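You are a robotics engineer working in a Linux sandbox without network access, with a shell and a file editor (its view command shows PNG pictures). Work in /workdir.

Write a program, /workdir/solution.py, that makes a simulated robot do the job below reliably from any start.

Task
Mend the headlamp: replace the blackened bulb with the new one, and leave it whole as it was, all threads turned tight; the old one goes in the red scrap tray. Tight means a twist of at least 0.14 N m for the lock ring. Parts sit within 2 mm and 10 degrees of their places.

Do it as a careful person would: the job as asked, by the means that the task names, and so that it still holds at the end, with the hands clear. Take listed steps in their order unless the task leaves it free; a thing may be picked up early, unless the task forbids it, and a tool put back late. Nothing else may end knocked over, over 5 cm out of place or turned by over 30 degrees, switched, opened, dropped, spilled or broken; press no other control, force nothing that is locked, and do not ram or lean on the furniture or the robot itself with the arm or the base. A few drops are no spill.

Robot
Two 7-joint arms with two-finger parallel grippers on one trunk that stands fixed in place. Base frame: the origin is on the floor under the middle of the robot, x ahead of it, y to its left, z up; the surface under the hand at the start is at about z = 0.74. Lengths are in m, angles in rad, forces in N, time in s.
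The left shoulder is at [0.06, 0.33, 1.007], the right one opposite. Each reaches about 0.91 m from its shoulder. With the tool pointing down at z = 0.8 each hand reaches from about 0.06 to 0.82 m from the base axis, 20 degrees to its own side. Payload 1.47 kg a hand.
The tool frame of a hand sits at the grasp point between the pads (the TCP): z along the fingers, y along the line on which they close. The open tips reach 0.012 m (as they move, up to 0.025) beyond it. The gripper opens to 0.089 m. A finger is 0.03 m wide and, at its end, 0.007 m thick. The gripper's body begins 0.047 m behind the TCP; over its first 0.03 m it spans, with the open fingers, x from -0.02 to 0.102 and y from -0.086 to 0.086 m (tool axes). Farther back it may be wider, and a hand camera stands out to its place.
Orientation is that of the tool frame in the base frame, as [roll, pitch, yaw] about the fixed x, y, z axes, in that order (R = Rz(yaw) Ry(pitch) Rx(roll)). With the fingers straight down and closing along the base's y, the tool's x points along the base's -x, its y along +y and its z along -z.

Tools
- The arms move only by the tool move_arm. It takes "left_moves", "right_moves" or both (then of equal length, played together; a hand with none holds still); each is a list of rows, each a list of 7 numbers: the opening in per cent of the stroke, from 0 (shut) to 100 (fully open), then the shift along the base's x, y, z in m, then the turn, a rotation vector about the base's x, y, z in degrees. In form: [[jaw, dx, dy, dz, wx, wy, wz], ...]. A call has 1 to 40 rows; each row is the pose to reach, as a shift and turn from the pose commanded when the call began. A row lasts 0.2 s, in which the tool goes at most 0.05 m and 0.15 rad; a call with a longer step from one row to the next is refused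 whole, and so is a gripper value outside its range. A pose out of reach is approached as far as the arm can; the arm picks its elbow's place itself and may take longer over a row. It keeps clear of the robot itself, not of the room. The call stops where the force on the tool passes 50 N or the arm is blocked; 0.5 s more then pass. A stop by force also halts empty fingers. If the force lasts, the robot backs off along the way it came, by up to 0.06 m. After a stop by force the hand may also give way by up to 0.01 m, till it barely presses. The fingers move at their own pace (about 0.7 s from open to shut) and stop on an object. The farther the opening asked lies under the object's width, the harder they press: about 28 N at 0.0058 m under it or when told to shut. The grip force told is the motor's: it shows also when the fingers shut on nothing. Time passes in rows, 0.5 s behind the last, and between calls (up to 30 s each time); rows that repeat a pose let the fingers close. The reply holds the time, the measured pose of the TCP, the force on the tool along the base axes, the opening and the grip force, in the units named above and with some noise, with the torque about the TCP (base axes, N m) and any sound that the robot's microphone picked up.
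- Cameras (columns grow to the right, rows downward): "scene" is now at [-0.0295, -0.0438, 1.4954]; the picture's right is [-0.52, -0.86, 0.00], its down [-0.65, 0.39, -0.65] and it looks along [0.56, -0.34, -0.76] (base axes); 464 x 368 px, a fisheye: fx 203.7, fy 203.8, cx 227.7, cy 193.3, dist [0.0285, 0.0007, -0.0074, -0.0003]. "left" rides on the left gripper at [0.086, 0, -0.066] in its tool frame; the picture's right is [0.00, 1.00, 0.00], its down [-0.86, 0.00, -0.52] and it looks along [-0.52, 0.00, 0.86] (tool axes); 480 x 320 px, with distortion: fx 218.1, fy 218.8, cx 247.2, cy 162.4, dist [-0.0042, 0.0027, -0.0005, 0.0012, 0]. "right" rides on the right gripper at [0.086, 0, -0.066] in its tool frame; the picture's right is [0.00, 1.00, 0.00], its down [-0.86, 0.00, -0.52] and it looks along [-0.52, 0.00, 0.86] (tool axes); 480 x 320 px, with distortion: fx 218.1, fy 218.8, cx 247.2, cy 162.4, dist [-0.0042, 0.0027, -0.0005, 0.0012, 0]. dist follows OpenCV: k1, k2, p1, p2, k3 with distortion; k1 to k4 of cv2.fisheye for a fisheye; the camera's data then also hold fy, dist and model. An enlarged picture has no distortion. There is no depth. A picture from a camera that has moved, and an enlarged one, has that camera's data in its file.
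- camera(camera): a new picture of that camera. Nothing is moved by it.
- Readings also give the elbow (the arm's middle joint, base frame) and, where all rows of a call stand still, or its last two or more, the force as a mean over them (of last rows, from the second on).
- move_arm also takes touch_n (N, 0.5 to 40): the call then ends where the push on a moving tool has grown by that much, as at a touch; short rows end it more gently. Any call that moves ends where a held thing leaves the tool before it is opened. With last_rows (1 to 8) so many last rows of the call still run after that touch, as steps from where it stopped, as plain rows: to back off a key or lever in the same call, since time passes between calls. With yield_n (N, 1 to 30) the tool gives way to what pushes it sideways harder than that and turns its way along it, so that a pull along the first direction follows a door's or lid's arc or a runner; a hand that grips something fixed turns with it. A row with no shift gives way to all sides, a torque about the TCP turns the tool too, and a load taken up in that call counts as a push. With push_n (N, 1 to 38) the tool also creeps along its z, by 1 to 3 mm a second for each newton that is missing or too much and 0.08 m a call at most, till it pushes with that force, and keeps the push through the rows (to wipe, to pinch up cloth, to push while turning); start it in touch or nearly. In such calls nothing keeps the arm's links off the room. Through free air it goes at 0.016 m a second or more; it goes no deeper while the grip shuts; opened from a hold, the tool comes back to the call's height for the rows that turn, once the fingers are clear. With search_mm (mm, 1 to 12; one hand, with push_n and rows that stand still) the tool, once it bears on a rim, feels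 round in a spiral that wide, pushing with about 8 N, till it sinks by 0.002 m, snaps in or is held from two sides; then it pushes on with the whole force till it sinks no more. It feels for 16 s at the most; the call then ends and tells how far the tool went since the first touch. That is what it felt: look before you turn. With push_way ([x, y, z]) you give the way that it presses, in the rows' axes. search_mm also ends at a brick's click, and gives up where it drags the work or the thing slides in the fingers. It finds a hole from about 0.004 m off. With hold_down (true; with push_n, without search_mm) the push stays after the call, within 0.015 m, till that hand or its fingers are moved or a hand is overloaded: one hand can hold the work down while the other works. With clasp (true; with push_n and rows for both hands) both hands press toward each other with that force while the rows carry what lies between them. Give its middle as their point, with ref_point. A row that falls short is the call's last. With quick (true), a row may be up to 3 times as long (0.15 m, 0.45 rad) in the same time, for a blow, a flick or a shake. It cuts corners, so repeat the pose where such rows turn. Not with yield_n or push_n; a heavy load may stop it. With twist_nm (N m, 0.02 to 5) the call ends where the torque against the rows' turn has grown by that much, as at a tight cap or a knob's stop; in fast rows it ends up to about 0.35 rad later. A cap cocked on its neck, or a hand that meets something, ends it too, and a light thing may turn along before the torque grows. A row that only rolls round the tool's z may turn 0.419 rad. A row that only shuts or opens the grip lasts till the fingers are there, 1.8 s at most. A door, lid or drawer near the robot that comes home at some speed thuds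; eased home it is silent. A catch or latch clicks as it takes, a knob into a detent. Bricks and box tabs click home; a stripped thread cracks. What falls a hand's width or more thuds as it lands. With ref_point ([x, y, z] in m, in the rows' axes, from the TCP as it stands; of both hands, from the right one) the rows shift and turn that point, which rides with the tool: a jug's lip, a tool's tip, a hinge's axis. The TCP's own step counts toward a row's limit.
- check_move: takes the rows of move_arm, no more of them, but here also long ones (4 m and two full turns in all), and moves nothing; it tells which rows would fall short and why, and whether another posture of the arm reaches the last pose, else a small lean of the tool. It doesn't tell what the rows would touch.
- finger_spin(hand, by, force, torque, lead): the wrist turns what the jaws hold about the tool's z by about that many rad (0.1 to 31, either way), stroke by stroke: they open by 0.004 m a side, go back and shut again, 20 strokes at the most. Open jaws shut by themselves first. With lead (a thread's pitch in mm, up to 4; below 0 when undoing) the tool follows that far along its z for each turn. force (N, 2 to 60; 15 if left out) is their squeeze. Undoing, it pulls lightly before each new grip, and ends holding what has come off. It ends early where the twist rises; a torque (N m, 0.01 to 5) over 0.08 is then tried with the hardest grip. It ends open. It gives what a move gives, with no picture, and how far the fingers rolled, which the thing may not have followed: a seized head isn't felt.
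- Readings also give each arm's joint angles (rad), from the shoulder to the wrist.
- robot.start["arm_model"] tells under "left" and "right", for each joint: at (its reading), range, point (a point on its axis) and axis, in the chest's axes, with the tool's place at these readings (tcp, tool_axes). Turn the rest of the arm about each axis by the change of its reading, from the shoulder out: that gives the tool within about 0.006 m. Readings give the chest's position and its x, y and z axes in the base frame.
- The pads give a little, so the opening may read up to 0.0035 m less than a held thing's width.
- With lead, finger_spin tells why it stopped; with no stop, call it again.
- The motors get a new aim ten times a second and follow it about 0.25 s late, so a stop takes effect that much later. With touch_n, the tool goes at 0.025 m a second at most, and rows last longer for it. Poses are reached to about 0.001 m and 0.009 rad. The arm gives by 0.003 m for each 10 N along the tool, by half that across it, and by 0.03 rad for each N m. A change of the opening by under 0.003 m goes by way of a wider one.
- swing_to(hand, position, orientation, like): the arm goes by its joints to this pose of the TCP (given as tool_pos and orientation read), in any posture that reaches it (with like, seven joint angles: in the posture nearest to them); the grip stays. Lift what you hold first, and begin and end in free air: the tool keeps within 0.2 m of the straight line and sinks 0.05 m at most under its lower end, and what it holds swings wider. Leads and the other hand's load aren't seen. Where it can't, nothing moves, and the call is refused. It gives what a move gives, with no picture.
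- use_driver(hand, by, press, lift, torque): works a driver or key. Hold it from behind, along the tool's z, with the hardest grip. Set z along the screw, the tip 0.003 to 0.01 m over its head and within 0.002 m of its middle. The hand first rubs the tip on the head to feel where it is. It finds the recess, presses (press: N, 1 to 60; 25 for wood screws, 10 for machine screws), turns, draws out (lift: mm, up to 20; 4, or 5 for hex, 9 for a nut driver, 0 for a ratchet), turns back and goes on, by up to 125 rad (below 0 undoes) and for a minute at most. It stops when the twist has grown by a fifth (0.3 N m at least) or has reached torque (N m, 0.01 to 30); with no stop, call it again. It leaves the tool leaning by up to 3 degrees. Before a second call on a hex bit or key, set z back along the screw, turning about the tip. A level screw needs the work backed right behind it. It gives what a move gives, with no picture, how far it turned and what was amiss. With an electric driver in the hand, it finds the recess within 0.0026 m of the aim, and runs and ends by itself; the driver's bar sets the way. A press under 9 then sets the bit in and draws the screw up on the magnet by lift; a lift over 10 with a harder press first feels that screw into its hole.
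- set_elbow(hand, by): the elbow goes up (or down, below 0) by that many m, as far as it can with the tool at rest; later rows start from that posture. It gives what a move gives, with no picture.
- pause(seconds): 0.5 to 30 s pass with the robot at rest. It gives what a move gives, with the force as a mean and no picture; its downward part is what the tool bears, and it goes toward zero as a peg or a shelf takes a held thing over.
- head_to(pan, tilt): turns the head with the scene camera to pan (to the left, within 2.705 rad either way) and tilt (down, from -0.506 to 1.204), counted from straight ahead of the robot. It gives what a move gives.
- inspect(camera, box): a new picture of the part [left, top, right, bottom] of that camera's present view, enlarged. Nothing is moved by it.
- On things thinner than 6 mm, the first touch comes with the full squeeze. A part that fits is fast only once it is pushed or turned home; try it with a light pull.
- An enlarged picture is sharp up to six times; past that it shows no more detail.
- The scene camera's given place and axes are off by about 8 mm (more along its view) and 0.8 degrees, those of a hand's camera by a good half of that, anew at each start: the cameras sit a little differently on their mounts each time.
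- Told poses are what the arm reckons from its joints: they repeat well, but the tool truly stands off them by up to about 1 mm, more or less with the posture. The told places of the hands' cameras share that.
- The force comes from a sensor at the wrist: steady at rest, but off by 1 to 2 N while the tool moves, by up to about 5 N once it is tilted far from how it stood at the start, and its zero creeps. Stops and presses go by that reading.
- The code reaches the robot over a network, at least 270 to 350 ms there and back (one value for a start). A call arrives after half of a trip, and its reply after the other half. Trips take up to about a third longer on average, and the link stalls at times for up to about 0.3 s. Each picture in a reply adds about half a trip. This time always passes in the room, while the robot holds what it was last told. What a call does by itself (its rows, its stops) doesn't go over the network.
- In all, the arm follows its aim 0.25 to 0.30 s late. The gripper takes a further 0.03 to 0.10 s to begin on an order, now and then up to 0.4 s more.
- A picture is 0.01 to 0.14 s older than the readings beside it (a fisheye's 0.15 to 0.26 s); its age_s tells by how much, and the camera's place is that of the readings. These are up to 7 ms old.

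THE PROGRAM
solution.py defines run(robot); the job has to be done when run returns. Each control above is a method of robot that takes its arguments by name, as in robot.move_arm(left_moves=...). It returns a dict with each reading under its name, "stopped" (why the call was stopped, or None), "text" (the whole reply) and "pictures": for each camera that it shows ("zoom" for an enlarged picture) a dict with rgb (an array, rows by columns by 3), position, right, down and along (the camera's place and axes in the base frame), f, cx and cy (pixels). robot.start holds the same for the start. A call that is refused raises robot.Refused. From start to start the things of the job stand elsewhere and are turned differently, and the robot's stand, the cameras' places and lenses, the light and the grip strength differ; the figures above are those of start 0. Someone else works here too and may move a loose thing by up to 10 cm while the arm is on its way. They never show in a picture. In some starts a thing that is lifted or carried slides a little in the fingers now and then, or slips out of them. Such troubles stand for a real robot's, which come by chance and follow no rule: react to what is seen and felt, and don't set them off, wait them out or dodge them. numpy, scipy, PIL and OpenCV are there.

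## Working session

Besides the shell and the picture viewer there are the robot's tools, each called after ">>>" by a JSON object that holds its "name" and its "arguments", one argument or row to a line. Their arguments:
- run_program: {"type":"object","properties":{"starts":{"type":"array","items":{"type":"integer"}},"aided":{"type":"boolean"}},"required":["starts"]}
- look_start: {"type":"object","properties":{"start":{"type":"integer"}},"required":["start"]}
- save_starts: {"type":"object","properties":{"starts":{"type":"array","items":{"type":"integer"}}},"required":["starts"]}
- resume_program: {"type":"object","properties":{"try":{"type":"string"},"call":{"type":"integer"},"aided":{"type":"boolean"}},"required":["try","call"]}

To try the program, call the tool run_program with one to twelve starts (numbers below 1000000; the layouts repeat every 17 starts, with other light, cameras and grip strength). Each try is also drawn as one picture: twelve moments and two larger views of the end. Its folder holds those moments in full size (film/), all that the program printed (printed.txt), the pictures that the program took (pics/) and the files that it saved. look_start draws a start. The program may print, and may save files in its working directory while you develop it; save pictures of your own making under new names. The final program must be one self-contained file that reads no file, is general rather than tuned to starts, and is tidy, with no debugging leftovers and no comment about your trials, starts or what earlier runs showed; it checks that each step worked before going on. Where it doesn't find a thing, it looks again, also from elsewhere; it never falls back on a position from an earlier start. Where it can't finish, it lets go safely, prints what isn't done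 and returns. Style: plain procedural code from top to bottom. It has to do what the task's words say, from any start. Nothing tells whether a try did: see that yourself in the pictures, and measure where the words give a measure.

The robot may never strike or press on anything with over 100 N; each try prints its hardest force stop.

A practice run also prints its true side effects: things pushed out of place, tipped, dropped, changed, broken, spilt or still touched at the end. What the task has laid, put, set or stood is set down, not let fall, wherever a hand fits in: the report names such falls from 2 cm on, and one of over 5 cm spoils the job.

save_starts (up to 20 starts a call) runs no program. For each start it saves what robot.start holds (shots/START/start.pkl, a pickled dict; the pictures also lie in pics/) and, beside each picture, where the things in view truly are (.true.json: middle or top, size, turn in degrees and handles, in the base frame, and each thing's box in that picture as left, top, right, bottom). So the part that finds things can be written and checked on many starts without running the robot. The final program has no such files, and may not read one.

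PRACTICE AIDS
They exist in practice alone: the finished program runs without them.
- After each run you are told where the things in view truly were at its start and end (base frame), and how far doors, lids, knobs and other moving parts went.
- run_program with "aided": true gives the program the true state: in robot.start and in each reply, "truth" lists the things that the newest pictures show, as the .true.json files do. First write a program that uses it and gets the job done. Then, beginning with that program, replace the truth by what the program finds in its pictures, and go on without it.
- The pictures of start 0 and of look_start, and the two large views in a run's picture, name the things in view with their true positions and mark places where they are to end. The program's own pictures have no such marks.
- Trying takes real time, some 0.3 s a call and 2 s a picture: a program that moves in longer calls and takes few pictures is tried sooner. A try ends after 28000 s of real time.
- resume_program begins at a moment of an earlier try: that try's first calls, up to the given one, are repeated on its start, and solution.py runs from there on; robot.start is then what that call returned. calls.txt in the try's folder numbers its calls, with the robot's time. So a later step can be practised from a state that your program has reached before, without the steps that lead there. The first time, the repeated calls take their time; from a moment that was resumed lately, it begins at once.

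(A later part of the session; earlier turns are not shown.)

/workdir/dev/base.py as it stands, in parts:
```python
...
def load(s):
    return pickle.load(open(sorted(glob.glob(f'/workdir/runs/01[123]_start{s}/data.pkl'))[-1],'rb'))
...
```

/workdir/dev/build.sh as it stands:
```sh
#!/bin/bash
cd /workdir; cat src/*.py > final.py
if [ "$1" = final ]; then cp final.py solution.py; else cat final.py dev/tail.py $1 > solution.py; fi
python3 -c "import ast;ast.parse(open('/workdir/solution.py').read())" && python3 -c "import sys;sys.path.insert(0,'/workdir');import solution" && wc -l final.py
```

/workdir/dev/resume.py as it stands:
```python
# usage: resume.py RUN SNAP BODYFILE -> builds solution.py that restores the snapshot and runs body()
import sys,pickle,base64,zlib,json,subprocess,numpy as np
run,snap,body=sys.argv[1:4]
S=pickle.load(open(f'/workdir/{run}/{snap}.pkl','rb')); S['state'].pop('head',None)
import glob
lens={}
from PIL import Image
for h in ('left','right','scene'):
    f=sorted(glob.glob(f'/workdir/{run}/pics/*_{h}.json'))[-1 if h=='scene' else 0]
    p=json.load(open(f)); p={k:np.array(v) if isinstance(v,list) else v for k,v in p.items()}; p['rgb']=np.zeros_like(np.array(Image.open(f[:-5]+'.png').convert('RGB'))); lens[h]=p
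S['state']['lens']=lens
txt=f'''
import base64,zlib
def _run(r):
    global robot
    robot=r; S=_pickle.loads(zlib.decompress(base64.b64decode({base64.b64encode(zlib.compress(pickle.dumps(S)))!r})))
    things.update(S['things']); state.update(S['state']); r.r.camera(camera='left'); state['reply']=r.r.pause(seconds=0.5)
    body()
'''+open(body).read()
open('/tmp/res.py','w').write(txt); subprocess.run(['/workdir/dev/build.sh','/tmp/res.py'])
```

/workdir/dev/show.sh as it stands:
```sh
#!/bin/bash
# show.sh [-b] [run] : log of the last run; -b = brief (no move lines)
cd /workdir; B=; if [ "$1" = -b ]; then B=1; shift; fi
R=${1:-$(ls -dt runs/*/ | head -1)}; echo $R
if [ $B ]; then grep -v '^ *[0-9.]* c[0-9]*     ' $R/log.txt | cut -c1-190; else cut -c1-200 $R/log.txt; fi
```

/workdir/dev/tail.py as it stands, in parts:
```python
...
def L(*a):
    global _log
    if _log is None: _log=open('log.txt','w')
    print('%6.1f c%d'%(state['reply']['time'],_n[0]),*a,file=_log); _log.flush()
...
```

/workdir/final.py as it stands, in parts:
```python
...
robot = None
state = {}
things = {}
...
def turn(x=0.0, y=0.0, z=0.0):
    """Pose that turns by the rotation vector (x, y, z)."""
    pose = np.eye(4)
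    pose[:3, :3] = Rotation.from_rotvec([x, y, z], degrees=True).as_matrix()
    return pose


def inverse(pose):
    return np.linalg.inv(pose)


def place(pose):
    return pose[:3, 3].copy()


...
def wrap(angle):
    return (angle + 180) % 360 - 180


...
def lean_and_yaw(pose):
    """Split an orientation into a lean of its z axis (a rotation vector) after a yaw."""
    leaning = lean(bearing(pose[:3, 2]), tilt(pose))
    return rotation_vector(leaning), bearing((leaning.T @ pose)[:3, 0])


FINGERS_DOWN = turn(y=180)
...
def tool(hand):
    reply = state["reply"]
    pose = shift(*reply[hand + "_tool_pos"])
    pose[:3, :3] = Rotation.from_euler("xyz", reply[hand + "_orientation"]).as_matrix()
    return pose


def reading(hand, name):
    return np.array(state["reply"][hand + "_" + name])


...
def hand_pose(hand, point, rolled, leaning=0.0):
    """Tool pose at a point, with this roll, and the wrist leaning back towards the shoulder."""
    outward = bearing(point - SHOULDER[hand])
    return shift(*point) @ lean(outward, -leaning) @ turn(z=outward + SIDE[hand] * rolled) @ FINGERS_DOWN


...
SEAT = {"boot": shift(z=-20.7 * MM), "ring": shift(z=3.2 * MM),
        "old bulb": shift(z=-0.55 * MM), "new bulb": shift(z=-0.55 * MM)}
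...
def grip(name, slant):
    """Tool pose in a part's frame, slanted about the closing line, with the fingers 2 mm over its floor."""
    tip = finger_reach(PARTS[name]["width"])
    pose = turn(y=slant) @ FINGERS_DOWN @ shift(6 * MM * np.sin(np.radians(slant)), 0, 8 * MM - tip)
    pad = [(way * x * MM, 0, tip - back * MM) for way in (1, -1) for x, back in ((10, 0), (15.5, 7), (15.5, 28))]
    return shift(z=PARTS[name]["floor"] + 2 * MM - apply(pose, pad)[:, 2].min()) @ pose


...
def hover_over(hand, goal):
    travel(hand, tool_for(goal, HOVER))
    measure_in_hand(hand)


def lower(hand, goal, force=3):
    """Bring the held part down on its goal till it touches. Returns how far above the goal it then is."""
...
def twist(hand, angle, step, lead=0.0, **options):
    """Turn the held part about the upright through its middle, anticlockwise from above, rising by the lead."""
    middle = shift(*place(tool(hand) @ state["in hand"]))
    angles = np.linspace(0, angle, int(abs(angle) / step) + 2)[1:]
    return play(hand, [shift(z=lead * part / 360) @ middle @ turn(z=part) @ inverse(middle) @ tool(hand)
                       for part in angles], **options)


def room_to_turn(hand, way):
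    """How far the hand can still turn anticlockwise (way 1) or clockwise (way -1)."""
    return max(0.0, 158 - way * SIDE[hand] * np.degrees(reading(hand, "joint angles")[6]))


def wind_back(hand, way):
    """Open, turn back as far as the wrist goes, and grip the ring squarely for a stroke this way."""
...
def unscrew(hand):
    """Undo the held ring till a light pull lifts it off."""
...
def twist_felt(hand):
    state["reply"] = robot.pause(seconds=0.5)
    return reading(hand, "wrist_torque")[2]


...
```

```bash
cd /workdir && dev/show.sh | grep -v "seconds" | cut -c1-220
```

```text
runs/022_start9/
 867.2 c0 [('new bulb', 0.842, -91.0), ('lock ring', 0.85, -130.0)]
 869.4 c1     l 4  [660.3  50.1 865.9] tilt 0.1@68 yaw 79.5 q3 24 q7 -66 roll 105 st 596 w 54.8 F [-0.3  0.5  0.3] Mz 0.180   
 870.9 c2  2.19, -0.082, 1.286, -2.283] | right_elbow: [0.009, -0.3331, 1.2999] | chest position: [0.0002, -0.0, 1.0071] | chest axes: [[1.0, 0.0, 0.0], [0.0, 1.0, 0.0], [0.0, 0.0, 1.0]] | head pan, t
 873.0 c3     l 4  [660.3  50.2 865.9] tilt 0.1@38 yaw 76.6 q3 25 q7 -69 roll 102 st 596 w 54.8 F [-0.2  0.3  0.4] Mz 0.210   
 874.4 c4  [('new bulb', 0.842, -91.0), ('lock ring', 0.85, -136.0)] 27.8
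 876.6 c5     l 4  [660.4  50.2 865.9] tilt 0.1@35 yaw 73.3 q3 25 q7 -72 roll 98 st 596 w 54.8 F [-0.5  0.2  0.4] Mz 0.040   
 878.0 c6  [('new bulb', 0.842, -91.0), ('lock ring', 0.85, -139.0)] 27.9
 880.3 c7     l 4  [660.4  50.2 865.8] tilt 0.1@32 yaw 70.4 q3 26 q7 -75 roll 95 st 596 w 54.8 F [-0.6 -0.2  0.4] Mz 0.060   
 881.6 c8  [('new bulb', 0.842, -91.0), ('lock ring', 0.85, -142.0)] 27.8
 883.8 c9     l 4  [660.4  50.2 865.8] tilt 0.1@29 yaw 67.4 q3 26 q7 -78 roll 92 st 596 w 54.8 F [-0.5  0.3  0.1] Mz 0.040   
 885.2 c10  [('new bulb', 0.842, -91.0), ('lock ring', 0.85, -145.0)] 27.6
 887.4 c11     l 4  [660.4  50.2 865.8] tilt 0.1@26 yaw 64.4 q3 27 q7 -80 roll 89 st 596 w 54.8 F [-0.4  0.2  0.1] Mz 0.060   
 888.7 c12  [('new bulb', 0.842, -91.0), ('lock ring', 0.85, -148.0)] 27.6
 891.1 c13     l 4  [660.4  50.2 865.8] tilt 0.1@23 yaw 61.3 q3 27 q7 -83 roll 86 st 596 w 54.8 F [-0.1 -0.3 -0.1] Mz 0.050   
 892.5 c14  [('new bulb', 0.842, -91.0), ('lock ring', 0.849, -151.0)] 28.0
 894.7 c15     l 4  [660.4  50.2 865.7] tilt 0.1@20 yaw 58.3 q3 28 q7 -86 roll 83 st 596 w 54.8 F [ 0.5 -0.3 -0.1] Mz 0.060   
 896.1 c16  [('new bulb', 0.842, -91.0), ('lock ring', 0.849, -154.0)] 27.6
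 898.3 c17     l 4  [660.4  50.2 865.7] tilt 0.1@17 yaw 55.4 q3 28 q7 -89 roll 80 st 596 w 54.8 F [ 0.2 -0.4  0.1] Mz 0.050   
 899.8 c18  [('new bulb', 0.842, -91.0), ('lock ring', 0.849, -157.0)] 28.2
 902.0 c19     l 4  [660.4  50.2 865.7] tilt 0.1@14 yaw 52.4 q3 29 q7 -92 roll 77 st 596 w 54.8 F [ 0.4 -0.7  0.1] Mz 0.050   
 903.3 c20  [('new bulb', 0.842, -91.0), ('lock ring', 0.849, -160.0)] 28.1
 905.6 c21     l 4  [660.5  50.2 865.7] tilt 0.1@11 yaw 49.3 q3 29 q7 -94 roll 74 st 596 w 54.8 F [-0.1 -0.5  0.1] Mz 0.060   
 906.9 c22  [('new bulb', 0.842, -91.0), ('lock ring', 0.849, -163.0)] 28.0
 909.0 c23     l 4  [660.5  50.1 865.6] tilt 0.1@8 yaw 46.5 q3 30 q7 -97 roll 71 st 597 w 54.8 F [-0.4  0.4  0.5] Mz 0.030   
 910.4 c24  [('new bulb', 0.842, -91.0), ('lock ring', 0.849, -166.0)] 27.9
 912.6 c25     l 4  [660.5  50.1 865.6] tilt 0.1@5 yaw 43.4 q3 30 q7 -100 roll 68 st 597 w 54.8 F [-0.7  1.   1. ] Mz 0.050   
 913.9 c26  [('new bulb', 0.842, -91.0), ('lock ring', 0.849, -169.0)] 28.0
 916.3 c27     l 4  [660.5  50.1 865.6] tilt 0.1@2 yaw 40.4 q3 31 q7 -103 roll 65 st 597 w 54.8 F [-0.4  0.6  0.8] Mz 0.040   
 917.6 c28  [('new bulb', 0.842, -91.0), ('lock ring', 0.849, -172.0)] 27.8
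 919.9 c29     l 4  [660.5  50.1 865.6] tilt 0.1@-1 yaw 37.6 q3 31 q7 -105 roll 63 st 597 w 54.8 F [-0.3 -0.1  0. ] Mz 0.170   
 921.3 c30  [('new bulb', 0.842, -91.0), ('lock ring', 0.849, -175.0)] 27.9
 923.5 c31     l 4  [661.1  50.8 865.7] tilt 0.1@-3 yaw 35.6 q3 32 q7 -107 roll 61 st 597 w 54.8 F [ 0.1 -0.2 -0.1] Mz 0.660   
 924.9 c32  [('new bulb', 0.842, -91.0), ('lock ring', 0.849, -175.0)] 27.6
 927.1 c33     l 4  [660.4  50.1 865.6] tilt 0.0@122 yaw 32.2 q3 32 q7 -111 roll 57 st 596 w 54.8 F [-0.1  0.   0.1] Mz 0.500   
 928.4 c34  [('new bulb', 0.842, -91.0), ('lock ring', 0.849, -175.0)] 27.3
 930.7 c35     l 4  [660.6  50.2 865.6] tilt 0.0@119 yaw 29.2 q3 32 q7 -113 roll 54 st 596 w 54.8 F [-0.2 -0.4  0.2] Mz 0.590   
 932.0 c36  [('new bulb', 0.842, -91.0), ('lock ring', 0.849, -175.0)] 27.3
 934.4 c37     l 4  [660.8  50.4 865.6] tilt 0.1@-170 yaw 26.5 q3 33 q7 -116 roll 51 st 596 w 54.8 F [ 2.3 -1.5 -0.2] Mz 0.700   
 935.8 c38  [('new bulb', 0.842, -91.0), ('lock ring', 0.849, -175.0)] 27.3
 938.2 c39     l 4  [660.6  50.2 865.7] tilt 0.2@32 yaw 23.8 q3 33 q7 -118 roll 49 st 596 w 54.8 F [-0.2  0.   0. ] Mz 0.840   
 939.5 c40  [('new bulb', 0.842, -91.0), ('lock ring', 0.849, -175.0)] 26.6
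 941.8 c41     l 4  [660.4  50.1 865.6] tilt 0.1@4 yaw 20.4 q3 34 q7 -122 roll 45 st 596 w 54.8 F [-1.1  0.2  0.4] Mz 0.600   
 943.1 c42  [('new bulb', 0.842, -91.0), ('lock ring', 0.849, -175.0)] 27.2
 945.4 c43     l 4  [660.4  50.2 865.7] tilt 0.1@56 yaw 17.2 q3 34 q7 -125 roll 42 st 596 w 54.8 F [-0.3 -0.7  0.2] Mz 0.420   
 946.7 c44  [('new bulb', 0.842, -91.0), ('lock ring', 0.849, -175.0)] 27.0
 946.7 c44 END tray [ 657.8 -217.3  744. ] tilt 0.0@0 yaw 89.9
 946.7 c44 END boot [460.1  49.6 739.8] tilt 0.1@-66 yaw 0.1
 946.7 c44 END lamp [660.1  49.6 854.4] tilt 0.0@0 yaw -179.0
 946.7 c44 END socket [660.1  49.6 854.4] tilt 0.0@0 yaw -179.0
 946.7 c44 END new bulb [659.5  49.6 853.9] tilt 0.2@2 yaw 178.9
 946.7 c44 END ring [540.6 209.5 755.1] tilt 0.1@-172 yaw 19.9
 946.7 c44 END old bulb [ 659.7 -219.2  763.7] tilt 70.5@103 yaw -145.1
```

```bash
cd /workdir && cat > /tmp/body.py <<'EOF'
def body():
    hand=state['hand']; state['in hand']=inverse(grip('ring',0))
    def truth():
        x=robot.r.camera(camera=hand)
        return [(t['name'][:9],t['centre'],t['yaw'],t['tilt']) for t in x['truth'] if 'centre' in t and ('ring' in t['name'] or 'new' in t['name'])] if isinstance(x['truth'],list) else x['truth']
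    def odd():
        return [l for l in state['reply']['text'].split('\n') if not l.startswith(('left_','right_','chest','head pan','time'))], [k for k in state['reply'] if not k.startswith(('left_','right_','chest','head pan','time'))]
    L(truth())
    for k in range(30):
        twist(hand,-3,1); a=odd(); twist_felt(hand); L(a if k<4 else a[0], odd()[0], truth(), reading(hand,'wrist_torque'))
        if abs(reading(hand,'wrist_torque')[2])>0.6: break
EOF
python3 dev/resume.py runs/021_start14 snap_210 /tmp/body.py
```

```text
1255 final.py
```

>>> {"name": "resume_program", "arguments": {
  "try": "021_start14",
  "call": 220,
  "aided": true
}}

```text
start 14: the program ran to its end; ended at 622 s after 30 calls; force stops 0; side effects: hl ring is still touched; picture: runs/023_start14/film.png
truly, at the start (base frame, m): new bulb middle [0.509, 0.168, 0.775], turned 125.0 degrees; rubber boot middle [0.66, -0.05, 0.859], turned -90.0 degrees; scrap top [0.66, -0.32, 0.744], turned -90.0 degrees; yellow marked input gear middle [0.34, 0.09, 0.748], turned -102.0 degrees; red scrap tray middle [0.66, -0.32, 0.755], turned -90.0 degrees
truly, at the end (base frame, m): new bulb middle [0.657, -0.05, 0.842], turned -91.0 degrees; lock ring middle [0.66, -0.05, 0.849], turned 128.0 degrees; rubber boot middle [0.46, -0.039, 0.766], turned -90.0 degrees; leaflet middle [0.871, -0.14, 0.873], turned -93.0 degrees; bulb block middle [0.7, 0.2, 0.765], turned -90.0 degrees; red scrap tray middle [0.66, -0.32, 0.755], turned -90.0 degrees; yellow marked input gear middle [0.34, 0.09, 0.748], turned -102.0 degrees
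```

```bash
cd /workdir && grep -v "seconds" $(ls -dt runs/*/ | head -1)log.txt | cut -c1-330
```

```text
 589.7 c0 [('new bulb', [0.657, -0.05, 0.842], -91.0, 0), ('lock ring', [0.66, -0.05, 0.85], 146.0, 0)]
 591.9 c1     r 4  [660.4 -50.4 865.6] tilt 0.4@125 yaw 130.0 q3 -18 q7 68 roll 255 st 595 w 54.9 F [ 0.  -1.1  0.5] Mz 0.170   
 593.2 c2 (["right joints allow a turn about the tool's z of: [2.094, -4.538]"], ['stopped', 'text', "right joints allow a turn about the tool's z of", 'truth', 'pictures']) [] [('new bulb', [0.657, -0.05, 0.842], -91.0, 0), ('lock ring', [0.66, -0.05, 0.85], 144.0, 0)] [ 0.1 -0.1  0.1]
 595.4 c3     r 4  [660.4 -50.4 865.6] tilt 0.4@132 yaw 127.1 q3 -19 q7 71 roll 258 st 595 w 54.9 F [-0.1 -0.6  0.4] Mz 0.190   
 596.7 c4 (["right joints allow a turn about the tool's z of: [1.92, -4.712]"], ['stopped', 'text', "right joints allow a turn about the tool's z of", 'truth', 'pictures']) [] [('new bulb', [0.657, -0.05, 0.842], -91.0, 0), ('lock ring', [0.66, -0.05, 0.85], 141.0, 0)] [ 0.1 -0.   0.2]
 598.9 c5     r 4  [660.4 -50.4 865.5] tilt 0.4@119 yaw 124.1 q3 -19 q7 74 roll 261 st 596 w 54.9 F [-0.5 -0.7  0.6] Mz 0.220   
 600.3 c6 (["right joints allow a turn about the tool's z of: [1.92, -4.712]"], ['stopped', 'text', "right joints allow a turn about the tool's z of", 'truth', 'pictures']) [] [('new bulb', [0.657, -0.05, 0.842], -91.0, 0), ('lock ring', [0.66, -0.05, 0.85], 138.0, 0)] [ 0.1 -0.   0.2]
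 602.5 c7     r 4  [660.4 -50.4 865.5] tilt 0.4@118 yaw 121.2 q3 -20 q7 76 roll 264 st 596 w 54.9 F [-0.5 -1.   0.5] Mz 0.240   
 603.8 c8 (["right joints allow a turn about the tool's z of: [1.92, -4.712]"], ['stopped', 'text', "right joints allow a turn about the tool's z of", 'truth', 'pictures']) [] [('new bulb', [0.657, -0.05, 0.842], -91.0, 0), ('lock ring', [0.66, -0.05, 0.85], 135.0, 0)] [ 0.1 -0.   0.2]
 606.1 c9     r 4  [660.4 -50.4 865.5] tilt 0.4@123 yaw 118.3 q3 -20 q7 79 roll 267 st 595 w 54.9 F [-0.4 -1.5  0.4] Mz 0.240   
 607.4 c10 ["right joints allow a turn about the tool's z of: [1.92, -4.887]"] [] [('new bulb', [0.657, -0.05, 0.842], -91.0, 0), ('lock ring', [0.66, -0.05, 0.85], 132.0, 0)] [ 0.1 -0.1  0.2]
 609.6 c11     r 4  [660.4 -50.4 865.5] tilt 0.4@120 yaw 115.2 q3 -21 q7 82 roll 270 st 596 w 54.9 F [-0.4 -0.7  0.2] Mz 0.260   
 611.0 c12 ["right joints allow a turn about the tool's z of: [1.745, -4.887]"] [] [('new bulb', [0.657, -0.05, 0.842], -91.0, 0), ('lock ring', [0.66, -0.05, 0.85], 129.0, 0)] [ 0.1 -0.1  0.3]
 613.2 c13     r 4  [660.2 -50.1 865.5] tilt 0.5@109 yaw 112.8 q3 -21 q7 84 roll 272 st 596 w 54.9 F [-0.4 -0.8  0.5] Mz 0.630   
 614.5 c14 ["right joints allow a turn about the tool's z of: [1.745, -4.887]"] [] [('new bulb', [0.657, -0.05, 0.842], -91.0, 0), ('lock ring', [0.66, -0.05, 0.849], 128.0, 0)] [ 0.1 -0.1  0.6]
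 616.7 c15     r 4  [660.2 -50.3 865.5] tilt 0.6@119 yaw 109.6 q3 -22 q7 87 roll 275 st 595 w 54.9 F [-0.7 -1.5  0.7] Mz 0.470   
 618.1 c16 ["right joints allow a turn about the tool's z of: [1.745, -5.061]"] [] [('new bulb', [0.657, -0.05, 0.842], -91.0, 0), ('lock ring', [0.66, -0.05, 0.849], 128.0, 0)] [ 0.1 -0.   0.5]
 620.3 c17     r 4  [660.1 -49.9 865.5] tilt 0.5@117 yaw 106.9 q3 -22 q7 90 roll 278 st 596 w 54.9 F [0.8 1.  0.5] Mz 0.660   
 621.6 c18 ["right joints allow a turn about the tool's z of: [1.571, -5.061]"] [] [('new bulb', [0.657, -0.05, 0.842], -91.0, 0), ('lock ring', [0.66, -0.05, 0.85], 128.0, 0)] [ 0.1 -0.1  0.6]
 621.6 c18 END tray [ 658.4 -316.4  744. ] tilt 0.0@0 yaw 89.8
 621.6 c18 END boot [459.9 -39.6 739.3] tilt 0.2@64 yaw 0.0
 621.6 c18 END lamp [659.9 -50.1 853.5] tilt 0.0@0 yaw -179.7
 621.6 c18 END socket [659.9 -50.1 853.5] tilt 0.0@0 yaw -179.7
 621.6 c18 END new bulb [659.6 -50.2 853.3] tilt 0.2@74 yaw 178.7
 621.6 c18 END ring [ 510.6 -189.5  755.1] tilt 0.1@-116 yaw -19.9
 621.6 c18 END old bulb [ 655.6 -320.7  764.6] tilt 70.7@-102 yaw 145.7
```

```bash
cd /workdir && grep -n "c8[0-9] \|c9[0-9] " runs/021_start9/log.txt | cut -c1-170; ls runs/021_start9/snap*; cat > /tmp/body.py <<'EOF'
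def body():
    hand=state['hand']; state['in hand']=inverse(grip('ring',0))
    def truth():
        x=robot.r.camera(camera=hand)
        return [(t['name'][:9],t['centre'],t['yaw'],t['tilt']) for t in x['truth'] if 'centre' in t and ('ring' in t['name'] or 'bulb' in t['name'][-4:])] if isinstance(x['truth'],list) else x['truth']
    def odd():
        return [l for l in state['reply']['text'].split('\n') if not l.startswith(('left','right','chest','head pan','time'))]
    L(truth())
    for a in [-2]*6+[4]*12+[-4]*22:
        twist(hand,a,1); o=odd(); twist_felt(hand); L(a,o, odd(), truth(), reading(hand,'wrist_torque')[2])
        if abs(reading(hand,'wrist_torque')[2])>0.6: break
EOF
python3 dev/resume.py runs/021_start9 snap_301 /tmp/body.py
```

```text
78: 157.4 c80     l 0 {'hand': 'left', 'by': 0.2} [430.1  46.7 898.7] tilt 0.1@-149 yaw 14.9 q3 35 q7 -125 roll 52 st 414 w 46.4 F [ 0.4 -0.2  0.2] Mz 0.000   
79: 161.9 c81     l 18  [656.2  50.9 905.6] tilt 0.1@-150 yaw 120.1 q3 13 q7 -30 roll 145 st 600 w 46.4 F [0.2 0.  0. ] Mz 0.000   
80: 163.4 c82     l 3  [660.   48.8 905.6] tilt 0.1@-150 yaw 120.1 q3 13 q7 -30 roll 145 st 604 w 46.4 F [ 0.3 -0.4  0.1] Mz 0.000   
81: 164.9 c83     l 2  [660.   48.8 905.5] tilt 0.1@-150 yaw 120.1 q3 13 q7 -30 roll 145 st 604 w 71.6 F [ 0.2 -0.1  0.2] Mz 0.000   
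82: 164.9 c84 LOCATE ring 1 1 [660.   49.6 857. ] tilt 0.0@167 yaw 0.0 sup 0.52 moved [-0.1  0.2  0. ] [-0. -0.  0.] 0.1s
83: 167.1 c85     l 3  [659.8  49.9 905.7] tilt 0.1@-150 yaw 120.1 q3 13 q7 -30 roll 145 st 604 w 71.6 F [ 0.2 -0.3  0.1] Mz -0.010   
84: 170.0 c86     l 8 {'touch_n': 8} [660.5  49.7 865.5] tilt 0.5@92 yaw 119.6 q3 13 q7 -31 roll 145 st 595 w 71.6 F [0.  0.  0.1] Mz 0.000   
85: 171.5 c87     l 3  [660.5  49.5 865.6] tilt 0.1@-98 yaw 120.1 q3 12 q7 -30 roll 145 st 596 w 71.6 F [ 0.2  0.1 -0.1] Mz 0.000   
86: 173.2 c88     l 2  [660.4  49.4 865.8] tilt 0.1@-71 yaw 120.1 q3 13 q7 -30 roll 145 st 597 w 54.8 F [ 0.5  0.  -0.1] Mz 0.000   
87: 173.2 c88 > unscrew left
88: 173.2 c88 > wind_back left 1
89: 174.8 c89     l 2  [660.4  49.4 865.8] tilt 0.1@-71 yaw 120.1 q3 13 q7 -30 roll 145 st 597 w 66.8 F [ 0.2 -0.1  0. ] Mz 0.000   
90: 178.9 c90     l 16  [660.   50.1 866.1] tilt 0.3@-170 yaw -7.8 q3 34 q7 -149 roll 17 st 594 w 66.8 F [ 0.1 -0.5  0.1] Mz 0.000   
91: 180.4 c91     l 3  [659.9  48.6 864.8] tilt 0.2@-16 yaw -7.6 q3 34 q7 -149 roll 18 st 597 w 66.8 F [ 0.1 -0.6 -0.1] Mz 0.000   
92: 182.1 c92     l 2  [660.1  49.9 865.3] tilt 0.1@-46 yaw -7.6 q3 34 q7 -149 roll 17 st 596 w 54.5 F [1.7 2.5 1. ] Mz 0.010   
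93: 190.8 c93     l 39  [659.9  49.1 867.7] tilt 0.1@-99 yaw -60.3 q3 -20 q7 137 roll 325 st 596 w 54.5 F [-0.1  2.4  1. ] Mz -0.030   
94: 190.8 c93 > lift left 5
95: 192.5 c94     l 9 {'touch_n': 5} [659.9  49.1 867.7] tilt 0.1@-99 yaw -60.1 q3 -20 q7 137 roll 325 st 596 w 54.5 F [0.6 0.8 0.3] Mz 0.030 stopped in row 4 (left hand)
96: 194.1 c95     l 3  [659.9  49.1 867.6] tilt 0.1@-118 yaw -60.6 q3 -20 q7 137 roll 324 st 596 w 54.5 F [-0.7  2.3  0.5] Mz 0.030   
97: 194.1 c95 > wind_back left 1
98: 195.6 c96     l 2  [659.8  48.7 867.7] tilt 0.1@-118 yaw -60.6 q3 -20 q7 137 roll 325 st 596 w 67.7 F [ 0.5 -0.2  0.1] Mz 0.000   
99: 203.9 c97     l 37  [659.5  49.2 867.9] tilt 0.1@146 yaw 4.2 q3 33 q7 -138 roll 29 st 595 w 67.7 F [ 0.3 -0.3  0. ] Mz 0.000   
100: 205.4 c98     l 3  [659.6  49.  867.4] tilt 0.4@17 yaw 4.4 q3 32 q7 -138 roll 29 st 597 w 67.7 F [-0.2 -0.4  0.2] Mz 0.000   
101: 207.5 c99     l 2  [659.8  49.9 868. ] tilt 0.4@-0 yaw 4.4 q3 32 q7 -138 roll 29 st 597 w 54.8 F [-1.8  2.7  0.9] Mz -0.020   
runs/021_start9/snap_008.pkl
runs/021_start9/snap_028.pkl
runs/021_start9/snap_048.pkl
runs/021_start9/snap_064.pkl
runs/021_start9/snap_070.pkl
runs/021_start9/snap_078.pkl
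runs/021_start9/snap_107.pkl
runs/021_start9/snap_113.pkl
runs/021_start9/snap_119.pkl
runs/021_start9/snap_128.pkl
runs/021_start9/snap_134.pkl
runs/021_start9/snap_152.pkl
runs/021_start9/snap_158.pkl
runs/021_start9/snap_167.pkl
runs/021_start9/snap_185.pkl
runs/021_start9/snap_191.pkl
runs/021_start9/snap_198.pkl
runs/021_start9/snap_203.pkl
runs/021_start9/snap_205.pkl
runs/021_start9/snap_211.pkl
runs/021_start9/snap_216.pkl
runs/021_start9/snap_218.pkl
runs/021_start9/snap_224.pkl
runs/021_start9/snap_238.pkl
runs/021_start9/snap_244.pkl
runs/021_start9/snap_255.pkl
runs/021_start9/snap_267.pkl
runs/021_start9/snap_275.pkl
runs/021_start9/snap_283.pkl
runs/021_start9/snap_297.pkl
runs/021_start9/snap_301.pkl
runs/021_start9/snap_324.pkl
runs/021_start9/snap_333.pkl
runs/021_start9/snap_346.pkl
runs/021_start9/snap_359.pkl
1255 final.py
```

>>> {"name": "resume_program", "arguments": {
  "try": "021_start9",
  "call": 311,
  "aided": true
}}

```text
start 9: the program ran to its end; ended at 1017 s after 123 calls; force stops 0; side effects: hl ring is still touched; picture: runs/024_start9/film.png
truly, at the start (base frame, m): new bulb middle [0.78, 0.283, 0.751], turned 76.0 degrees; rubber boot middle [0.66, 0.05, 0.859], turned -90.0 degrees; scrap top [0.66, -0.22, 0.744], turned -90.0 degrees; red scrap tray middle [0.66, -0.22, 0.755], turned -90.0 degrees; yellow marked input gear middle [0.34, 0.19, 0.748], turned -102.0 degrees
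truly, at the end (base frame, m): new bulb middle [0.657, 0.05, 0.842], turned -91.0 degrees; lock ring middle [0.66, 0.05, 0.849], turned -175.0 degrees; rubber boot middle [0.46, 0.05, 0.766], turned -90.0 degrees; scrap top [0.66, -0.22, 0.744], turned -90.0 degrees; leaflet middle [0.87, -0.031, 0.873], turned -92.0 degrees; red scrap tray middle [0.66, -0.22, 0.755], turned -90.0 degrees; bulb block middle [0.674, 0.34, 0.765], turned -86.0 degrees; yellow marked input gear middle [0.34, 0.19, 0.748], turned -102.0 degrees
```

```bash
cd /workdir && grep -v "     l " $(ls -dt runs/*/ | head -1)log.txt | cut -c1-200
```

```text
 867.2 c0 [('new bulb', [0.657, 0.05, 0.842], -91.0, 0), ('lock ring', [0.66, 0.05, 0.85], -130.0, 0)]
 870.6 c2 -2 [] [] [('new bulb', [0.657, 0.05, 0.842], -91.0, 0), ('lock ring', [0.66, 0.05, 0.85], -132.0, 0)] 0.15
 874.2 c4 -2 [] [] [('new bulb', [0.657, 0.05, 0.842], -91.0, 0), ('lock ring', [0.66, 0.05, 0.85], -134.0, 0)] 0.16
 877.5 c6 -2 [] [] [('new bulb', [0.657, 0.05, 0.842], -91.0, 0), ('lock ring', [0.66, 0.05, 0.85], -136.0, 0)] 0.2
 880.9 c8 -2 [] [] [('new bulb', [0.657, 0.05, 0.842], -91.0, 0), ('lock ring', [0.66, 0.05, 0.85], -138.0, 0)] 0.05
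 884.4 c10 -2 [] [] [('new bulb', [0.657, 0.05, 0.842], -91.0, 0), ('lock ring', [0.66, 0.05, 0.85], -140.0, 0)] 0.04
 887.7 c12 -2 [] [] [('new bulb', [0.657, 0.05, 0.842], -91.0, 0), ('lock ring', [0.66, 0.05, 0.85], -142.0, 0)] 0.05
 891.5 c14 4 [] [] [('new bulb', [0.657, 0.05, 0.842], -91.0, 0), ('lock ring', [0.66, 0.05, 0.85], -138.0, 0)] 0.02
 895.3 c16 4 [] [] [('new bulb', [0.657, 0.05, 0.842], -91.0, 0), ('lock ring', [0.66, 0.05, 0.85], -134.0, 0)] -0.13
 899.2 c18 4 [] [] [('new bulb', [0.657, 0.05, 0.842], -91.0, 0), ('lock ring', [0.66, 0.05, 0.85], -130.0, 0)] -0.1
 902.9 c20 4 [] [] [('new bulb', [0.657, 0.05, 0.842], -91.0, 0), ('lock ring', [0.66, 0.05, 0.85], -126.0, 0)] -0.06
 906.8 c22 4 [] [] [('new bulb', [0.657, 0.05, 0.842], -91.0, 0), ('lock ring', [0.66, 0.05, 0.85], -122.0, 0)] -0.02
 910.5 c24 4 [] [] [('new bulb', [0.657, 0.05, 0.842], -91.0, 0), ('lock ring', [0.66, 0.05, 0.85], -118.0, 0)] -0.01
 914.2 c26 4 [] [] [('new bulb', [0.657, 0.05, 0.842], -91.0, 0), ('lock ring', [0.66, 0.05, 0.85], -114.0, 0)] 0.0
 918.1 c28 4 [] [] [('new bulb', [0.657, 0.05, 0.842], -91.0, 0), ('lock ring', [0.66, 0.05, 0.85], -110.0, 0)] 0.0
 921.8 c30 4 [] [] [('new bulb', [0.657, 0.05, 0.842], -91.0, 0), ('lock ring', [0.66, 0.05, 0.85], -106.0, 0)] 0.0
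 925.7 c32 4 [] [] [('new bulb', [0.657, 0.05, 0.842], -91.0, 0), ('lock ring', [0.66, 0.05, 0.85], -102.0, 0)] 0.01
 929.5 c34 4 [] [] [('new bulb', [0.657, 0.05, 0.842], -91.0, 0), ('lock ring', [0.66, 0.05, 0.85], -98.0, 0)] 0.01
 933.2 c36 4 [] [] [('new bulb', [0.657, 0.05, 0.842], -91.0, 0), ('lock ring', [0.66, 0.05, 0.85], -94.0, 0)] 0.01
 937.0 c38 -4 [] [] [('new bulb', [0.657, 0.05, 0.842], -91.0, 0), ('lock ring', [0.66, 0.05, 0.85], -98.0, 0)] 0.05
 940.7 c40 -4 [] [] [('new bulb', [0.657, 0.05, 0.842], -91.0, 0), ('lock ring', [0.66, 0.05, 0.85], -102.0, 0)] 0.05
 944.5 c42 -4 [] [] [('new bulb', [0.657, 0.05, 0.842], -91.0, 0), ('lock ring', [0.66, 0.05, 0.85], -106.0, 0)] 0.05
 948.4 c44 -4 [] [] [('new bulb', [0.657, 0.05, 0.842], -91.0, 0), ('lock ring', [0.66, 0.05, 0.85], -110.0, 0)] 0.04
 952.1 c46 -4 [] [] [('new bulb', [0.657, 0.05, 0.842], -91.0, 0), ('lock ring', [0.66, 0.05, 0.85], -114.0, 0)] 0.04
 956.0 c48 -4 [] [] [('new bulb', [0.657, 0.05, 0.842], -91.0, 0), ('lock ring', [0.66, 0.05, 0.85], -118.0, 0)] 0.04
 959.7 c50 -4 [] [] [('new bulb', [0.657, 0.05, 0.842], -91.0, 0), ('lock ring', [0.66, 0.05, 0.85], -122.0, 0)] 0.07
 963.5 c52 -4 [] [] [('new bulb', [0.657, 0.05, 0.842], -91.0, 0), ('lock ring', [0.66, 0.05, 0.85], -126.0, 0)] 0.1
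 967.2 c54 -4 [] [] [('new bulb', [0.657, 0.05, 0.842], -91.0, 0), ('lock ring', [0.66, 0.05, 0.85], -130.0, 0)] 0.14
 971.3 c56 -4 [] [] [('new bulb', [0.657, 0.05, 0.842], -91.0, 0), ('lock ring', [0.66, 0.05, 0.85], -134.0, 0)] 0.19
 975.0 c58 -4 [] [] [('new bulb', [0.657, 0.05, 0.842], -91.0, 0), ('lock ring', [0.66, 0.05, 0.85], -138.0, 0)] 0.04
 978.8 c60 -4 [] [] [('new bulb', [0.657, 0.05, 0.842], -91.0, 0), ('lock ring', [0.66, 0.05, 0.85], -142.0, 0)] 0.06
 982.5 c62 -4 [] [] [('new bulb', [0.657, 0.05, 0.842], -91.0, 0), ('lock ring', [0.66, 0.05, 0.85], -146.0, 0)] 0.05
 986.4 c64 -4 [] [] [('new bulb', [0.657, 0.05, 0.842], -91.0, 0), ('lock ring', [0.66, 0.05, 0.849], -150.0, 0)] 0.05
 990.1 c66 -4 [] [] [('new bulb', [0.657, 0.05, 0.842], -91.0, 0), ('lock ring', [0.66, 0.05, 0.849], -154.0, 0)] 0.03
 993.9 c68 -4 [] [] [('new bulb', [0.657, 0.05, 0.842], -91.0, 0), ('lock ring', [0.66, 0.05, 0.849], -158.0, 0)] 0.05
 997.6 c70 -4 [] [] [('new bulb', [0.657, 0.05, 0.842], -91.0, 0), ('lock ring', [0.66, 0.05, 0.849], -162.0, 0)] 0.02
1001.4 c72 -4 [] [] [('new bulb', [0.657, 0.05, 0.842], -91.0, 0), ('lock ring', [0.66, 0.05, 0.849], -166.0, 0)] 0.04
1005.3 c74 -4 [] [] [('new bulb', [0.657, 0.05, 0.842], -91.0, 0), ('lock ring', [0.66, 0.05, 0.849], -170.0, 0)] 0.05
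1009.0 c76 -4 [] [] [('new bulb', [0.657, 0.05, 0.842], -91.0, 0), ('lock ring', [0.66, 0.05, 0.849], -174.0, 0)] 0.04
1012.8 c78 -4 [] [] [('new bulb', [0.657, 0.05, 0.842], -91.0, 0), ('lock ring', [0.66, 0.05, 0.849], -175.0, 0)] 0.6
1016.6 c80 -4 [] [] [('new bulb', [0.657, 0.05, 0.842], -91.0, 0), ('lock ring', [0.66, 0.05, 0.849], -175.0, 0)] 0.47
1016.6 c80 END tray [ 657.8 -217.3  744. ] tilt 0.0@0 yaw 89.9
1016.6 c80 END boot [460.1  49.6 739.8] tilt 0.1@-66 yaw 0.1
1016.6 c80 END lamp [660.1  49.6 854.4] tilt 0.0@0 yaw -179.0
1016.6 c80 END socket [660.1  49.6 854.4] tilt 0.0@0 yaw -179.0
1016.6 c80 END new bulb [659.5  49.6 853.9] tilt 0.2@2 yaw 178.9
1016.6 c80 END ring [540.6 209.5 755.1] tilt 0.1@-172 yaw 19.9
1016.6 c80 END old bulb [ 659.7 -219.2  763.7] tilt 70.5@103 yaw -145.1
```

```bash
cd /workdir && cat > /tmp/body.py <<'EOF'
def body():
    hand='left'; state['hand']=hand; state['in hand']=inverse(grip('ring',0)); state['opening'][hand]=0.0; state['held']='ring'
    def truth():
        x=robot.r.camera(camera=hand)
        return [(t['centre'][2],t['yaw']) for t in x['truth'] if 'centre' in t and ('ring' in t['name'])]
    def Y(): return round(lean_and_yaw(tool(hand)@FINGERS_DOWN)[1],1), round(tool(hand)[2,3]*1000,1)
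    def curve(n,a):
        out=[]
        for k in range(n):
            twist(hand,a,1); m=reading(hand,'wrist_torque')[2]; out.append('%.0f:%.2f'%(Y()[0],m))
            if abs(m)>0.42: break
        L('CURVE',' '.join(out),truth(),Y())
    L('NATIVE',truth(),Y())
    curve(20,-3); curve(16,3)
    seat=things['lamp']@SEAT['ring']
    for extra in (0,25,50,75):
        unscrew(hand)
        first=hand_pose(hand,place(seat),320-extra)
        goal=seat@turn(z=wrap(lean_and_yaw(first@inverse(state['in hand']))[1]-lean_and_yaw(seat)[1]))
        hover_over(hand,goal); lower(hand,goal,4); L('CONTACT',truth(),Y())
        for _ in range(6):
            if room_to_turn(hand,-1)<80: L('STROKE',truth(),Y()); wind_back(hand,-1)
            if twist(hand,-room_to_turn(hand,-1),5,push_n=4,twist_nm=0.08): break
        L('STOP',truth(),Y())
        if room_to_turn(hand,-1)<70: wind_back(hand,-1)
        curve(22,-3)
EOF
python3 dev/resume.py runs/021_start9 snap_078 /tmp/body.py
```

```text
1255 final.py
```

>>> {"name": "resume_program", "arguments": {
  "try": "021_start9",
  "call": 88,
  "aided": true
}}

```text
start 9: the program ran to its end; ended at 700 s after 184 calls; force stops 0; side effects: hl ring is still touched; picture: runs/025_start9/film.png
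truly, at the start (base frame, m): new bulb middle [0.78, 0.283, 0.751], turned 76.0 degrees; rubber boot middle [0.66, 0.05, 0.859], turned -90.0 degrees; scrap top [0.66, -0.22, 0.744], turned -90.0 degrees; red scrap tray middle [0.66, -0.22, 0.755], turned -90.0 degrees; yellow marked input gear middle [0.34, 0.19, 0.748], turned -102.0 degrees
truly, at the end (base frame, m): lock ring middle [0.66, 0.05, 0.849], turned -53.0 degrees; rubber boot middle [0.46, 0.05, 0.766], turned -90.0 degrees; blackened bulb middle [0.657, 0.05, 0.842], turned -90.0 degrees; scrap top [0.66, -0.22, 0.744], turned -90.0 degrees; leaflet middle [0.87, -0.031, 0.873], turned -92.0 degrees; red scrap tray middle [0.66, -0.22, 0.755], turned -90.0 degrees; bulb block middle [0.674, 0.34, 0.765], turned -86.0 degrees; yellow marked input gear middle [0.34, 0.19, 0.748], turned -102.0 degrees
```

```bash
cd /workdir && grep -v "     l " $(ls -dt runs/*/ | head -1)log.txt | grep -v "END\|LOCATE\| > " | cut -c1-330
```

```text
 175.2 c0 NATIVE [(0.849, -90.0)] (np.float64(120.1), np.float64(865.8))
 177.4 c1 CURVE 118:0.60 [(0.849, -90.0)] (np.float64(118.4), np.float64(865.8))
 205.1 c17 CURVE 120:-0.25 123:-0.25 126:-0.23 129:-0.20 132:-0.15 135:-0.15 138:-0.11 141:-0.08 144:-0.05 147:-0.02 150:-0.03 153:-0.02 156:-0.03 159:-0.03 162:-0.03 165:-0.02 [(0.85, -43.0)] (np.float64(165.0), np.float64(866.1))
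 255.2 c33   in hand [ -0.8  -0.1 -10. ] tilt 0.3@-177 yaw -4.2
 265.2 c37   over 3.7
 265.2 c37 CONTACT [(0.853, -168.0)] (np.float64(-64.9), np.float64(870.7))
 279.3 c39 STROKE [(0.851, -100.0)] (np.float64(3.7), np.float64(868.7))
 304.8 c45 STOP [(0.85, 32.0)] (np.float64(71.8), np.float64(865.5))
 319.0 c53 CURVE 69:0.14 66:0.15 63:0.19 60:0.22 57:0.24 55:0.24 52:0.25 50:0.74 [(0.849, 12.0)] (np.float64(49.6), np.float64(865.3))
 359.5 c65   in hand [-0.4 -0.  -8.9] tilt 0.3@99 yaw -4.5
 369.6 c69   over 3.6
 369.6 c69 CONTACT [(0.853, 169.0)] (np.float64(-90.4), np.float64(869.5))
 383.1 c71 STROKE [(0.851, -97.0)] (np.float64(2.5), np.float64(867.6))
 411.9 c77 STOP [(0.85, 6.0)] (np.float64(44.5), np.float64(865.8))
 436.5 c88 CURVE -60:0.17 -62:0.19 -66:0.22 -68:0.24 -71:0.24 -74:0.25 -77:0.54 [(0.849, -11.0)] (np.float64(-76.6), np.float64(865.6))
 491.3 c104   in hand [ 0.2 -0.1 -9.1] tilt 0.4@171 yaw -4.4
 501.1 c108   over 3.5
 501.1 c108 CONTACT [(0.853, 166.0)] (np.float64(-115.4), np.float64(869.6))
 513.2 c110 STROKE [(0.851, -79.0)] (np.float64(0.8), np.float64(867.5))
 543.8 c116 STOP [(0.85, 3.0)] (np.float64(21.8), np.float64(865.3))
 568.9 c127 CURVE -61:0.18 -64:0.20 -67:0.23 -70:0.26 -73:0.26 -76:0.27 -78:0.51 [(0.849, -15.0)] (np.float64(-78.1), np.float64(865.1))
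 624.6 c143   in hand [ 0.6 -0.1 -8.8] tilt 0.5@-11 yaw -4.1
 634.8 c147   over 3.8
 634.8 c147 CONTACT [(0.853, 138.0)] (np.float64(-140.2), np.float64(869.6))
 650.9 c149 STROKE [(0.851, -83.0)] (np.float64(-0.3), np.float64(867.9))
 678.7 c155 STROKE [(0.85, -18.0)] (np.float64(4.5), np.float64(865.9))
 695.5 c160 STOP [(0.849, -51.0)] (np.float64(-94.8), np.float64(865.3))
 699.4 c162 CURVE -97:0.27 -100:0.61 [(0.849, -53.0)] (np.float64(-99.6), np.float64(865.3))
```

```bash
cd /workdir && python3 - <<'EOF'
s=open('/tmp/body.py').read()
s=s.replace("curve(20,-3); curve(16,3)","pass").replace("for extra in (0,25,50,75):","for extra in (0,0,10,40,20):")
open('/tmp/body.py','w').write(s)
EOF
python3 dev/resume.py runs/021_start9 snap_301 /tmp/body.py
```

```text
1255 final.py
```

>>> {"name": "resume_program", "arguments": {
  "try": "021_start9",
  "call": 311,
  "aided": true
}}

```text
start 9: the program ran to its end; ended at 1536 s after 221 calls; force stops 0; side effects: hl ring is still touched; picture: runs/026_start9/film.png
truly, at the start (base frame, m): new bulb middle [0.78, 0.283, 0.751], turned 76.0 degrees; rubber boot middle [0.66, 0.05, 0.859], turned -90.0 degrees; scrap top [0.66, -0.22, 0.744], turned -90.0 degrees; red scrap tray middle [0.66, -0.22, 0.755], turned -90.0 degrees; yellow marked input gear middle [0.34, 0.19, 0.748], turned -102.0 degrees
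truly, at the end (base frame, m): new bulb middle [0.657, 0.05, 0.842], turned -91.0 degrees; lock ring middle [0.66, 0.05, 0.849], turned -55.0 degrees; rubber boot middle [0.46, 0.05, 0.766], turned -90.0 degrees; blackened bulb middle [0.66, -0.23, 0.762], turned -26.0 degrees; scrap top [0.66, -0.22, 0.744], turned -90.0 degrees; leaflet middle [0.87, -0.031, 0.873], turned -92.0 degrees; red scrap tray middle [0.66, -0.22, 0.755], turned -90.0 degrees; bulb block middle [0.674, 0.34, 0.765], turned -86.0 degrees; yellow marked input gear middle [0.34, 0.19, 0.748], turned -102.0 degrees
```

```bash
cd /workdir && grep -v "     l " $(ls -dt runs/*/ | head -1)log.txt | grep -v "END\|LOCATE\| > " | cut -c1-330
```

```text
 867.2 c0 NATIVE [(0.85, -130.0)] (np.float64(82.0), np.float64(865.9))
 916.2 c16   in hand [ 0.  -0.  -9.2] tilt 0.1@92 yaw -3.1
 925.5 c20   over 10.6
 925.5 c20 CONTACT [(0.86, 112.0)] (np.float64(-65.1), np.float64(877.4))
 939.6 c22 STROKE [(0.851, 180.0)] (np.float64(3.3), np.float64(868.0))
 968.8 c28 STOP [(0.85, -68.0)] (np.float64(52.0), np.float64(866.7))
 993.7 c39 CURVE -59:0.19 -62:0.18 -65:0.23 -68:0.26 -71:0.26 -74:0.23 -76:0.74 [(0.849, -85.0)] (np.float64(-76.1), np.float64(865.6))
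1046.8 c55   in hand [-0.1 -0.  -8.8] tilt 0.4@55 yaw -4.3
1056.7 c59   over 3.5
1056.7 c59 CONTACT [(0.853, 142.0)] (np.float64(-65.4), np.float64(869.9))
1074.1 c61 STROKE [(0.851, -149.0)] (np.float64(4.3), np.float64(867.9))
1105.2 c67 STOP [(0.849, -53.0)] (np.float64(33.1), np.float64(865.5))
1121.6 c73 CURVE -60:0.35 -62:0.66 [(0.849, -55.0)] (np.float64(-62.3), np.float64(866.2))
1176.0 c89   in hand [ 0.4 -0.1 -9.9] tilt 0.4@93 yaw -4.6
1186.1 c93   over 3.2
1186.1 c93 CONTACT [(0.853, 161.0)] (np.float64(-74.8), np.float64(870.7))
1204.6 c95 STROKE [(0.851, -121.0)] (np.float64(3.3), np.float64(868.3))
1233.5 c101 STOP [(0.85, 0.0)] (np.float64(60.9), np.float64(865.4))
1266.7 c120 CURVE 58:0.18 56:0.20 53:0.24 50:0.25 47:0.28 43:0.04 40:0.06 37:0.05 34:0.04 31:0.06 28:0.02 25:0.02 22:0.05 19:0.06 16:0.06 13:0.05 10:0.05 7:0.06 5:0.67 [(0.849, -55.0)] (np.float64(5.3), np.float64(864.8))
1307.4 c132   in hand [ 0.  -0.1 -9. ] tilt 0.5@138 yaw -4.9
1317.5 c136   over 2.9
1317.5 c136 CONTACT [(0.852, 129.0)] (np.float64(-105.1), np.float64(869.5))
1331.2 c138 STROKE [(0.851, -124.0)] (np.float64(1.2), np.float64(867.6))
1364.8 c144 STOP [(0.849, -52.0)] (np.float64(9.4), np.float64(864.7))
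1381.9 c150 CURVE -62:0.11 -63:0.77 [(0.849, -55.0)] (np.float64(-63.4), np.float64(864.7))
1436.3 c166   in hand [ 0.7 -0.1 -9.1] tilt 0.4@122 yaw -4.4
1446.4 c170   over 3.0
1446.4 c170 CONTACT [(0.853, 152.0)] (np.float64(-84.9), np.float64(869.7))
1463.1 c172 STROKE [(0.851, -120.0)] (np.float64(3.0), np.float64(867.8))
1494.6 c178 STOP [(0.85, -11.0)] (np.float64(50.0), np.float64(864.6))
1534.9 c198 CURVE -59:0.18 -62:0.22 -65:0.06 -68:0.07 -72:0.06 -74:0.06 -77:0.06 -80:0.06 -83:0.06 -86:0.04 -89:0.06 -92:0.05 -95:0.06 -98:0.06 -101:0.31 -104:0.58 [(0.849, -55.0)] (np.float64(-103.6), np.float64(866.1))
```

```bash
cd /workdir && python3 - <<'EOF'
import pickle,cv2,numpy as np
ims=[]
for f in ['runs/021_start9/fit_119_ring.pkl','runs/021_start9/fit_333_ring.pkl']:
    d=pickle.load(open(f,'rb'))
    ims.append(np.hstack([cv2.resize(v['rgb'][:,80:400],(480,480),interpolation=cv2.INTER_CUBIC) for v in d['views']]))
cv2.imwrite('/tmp/m.png',np.vstack(ims)[...,::-1])
EOF
```

```text
(no output)
```

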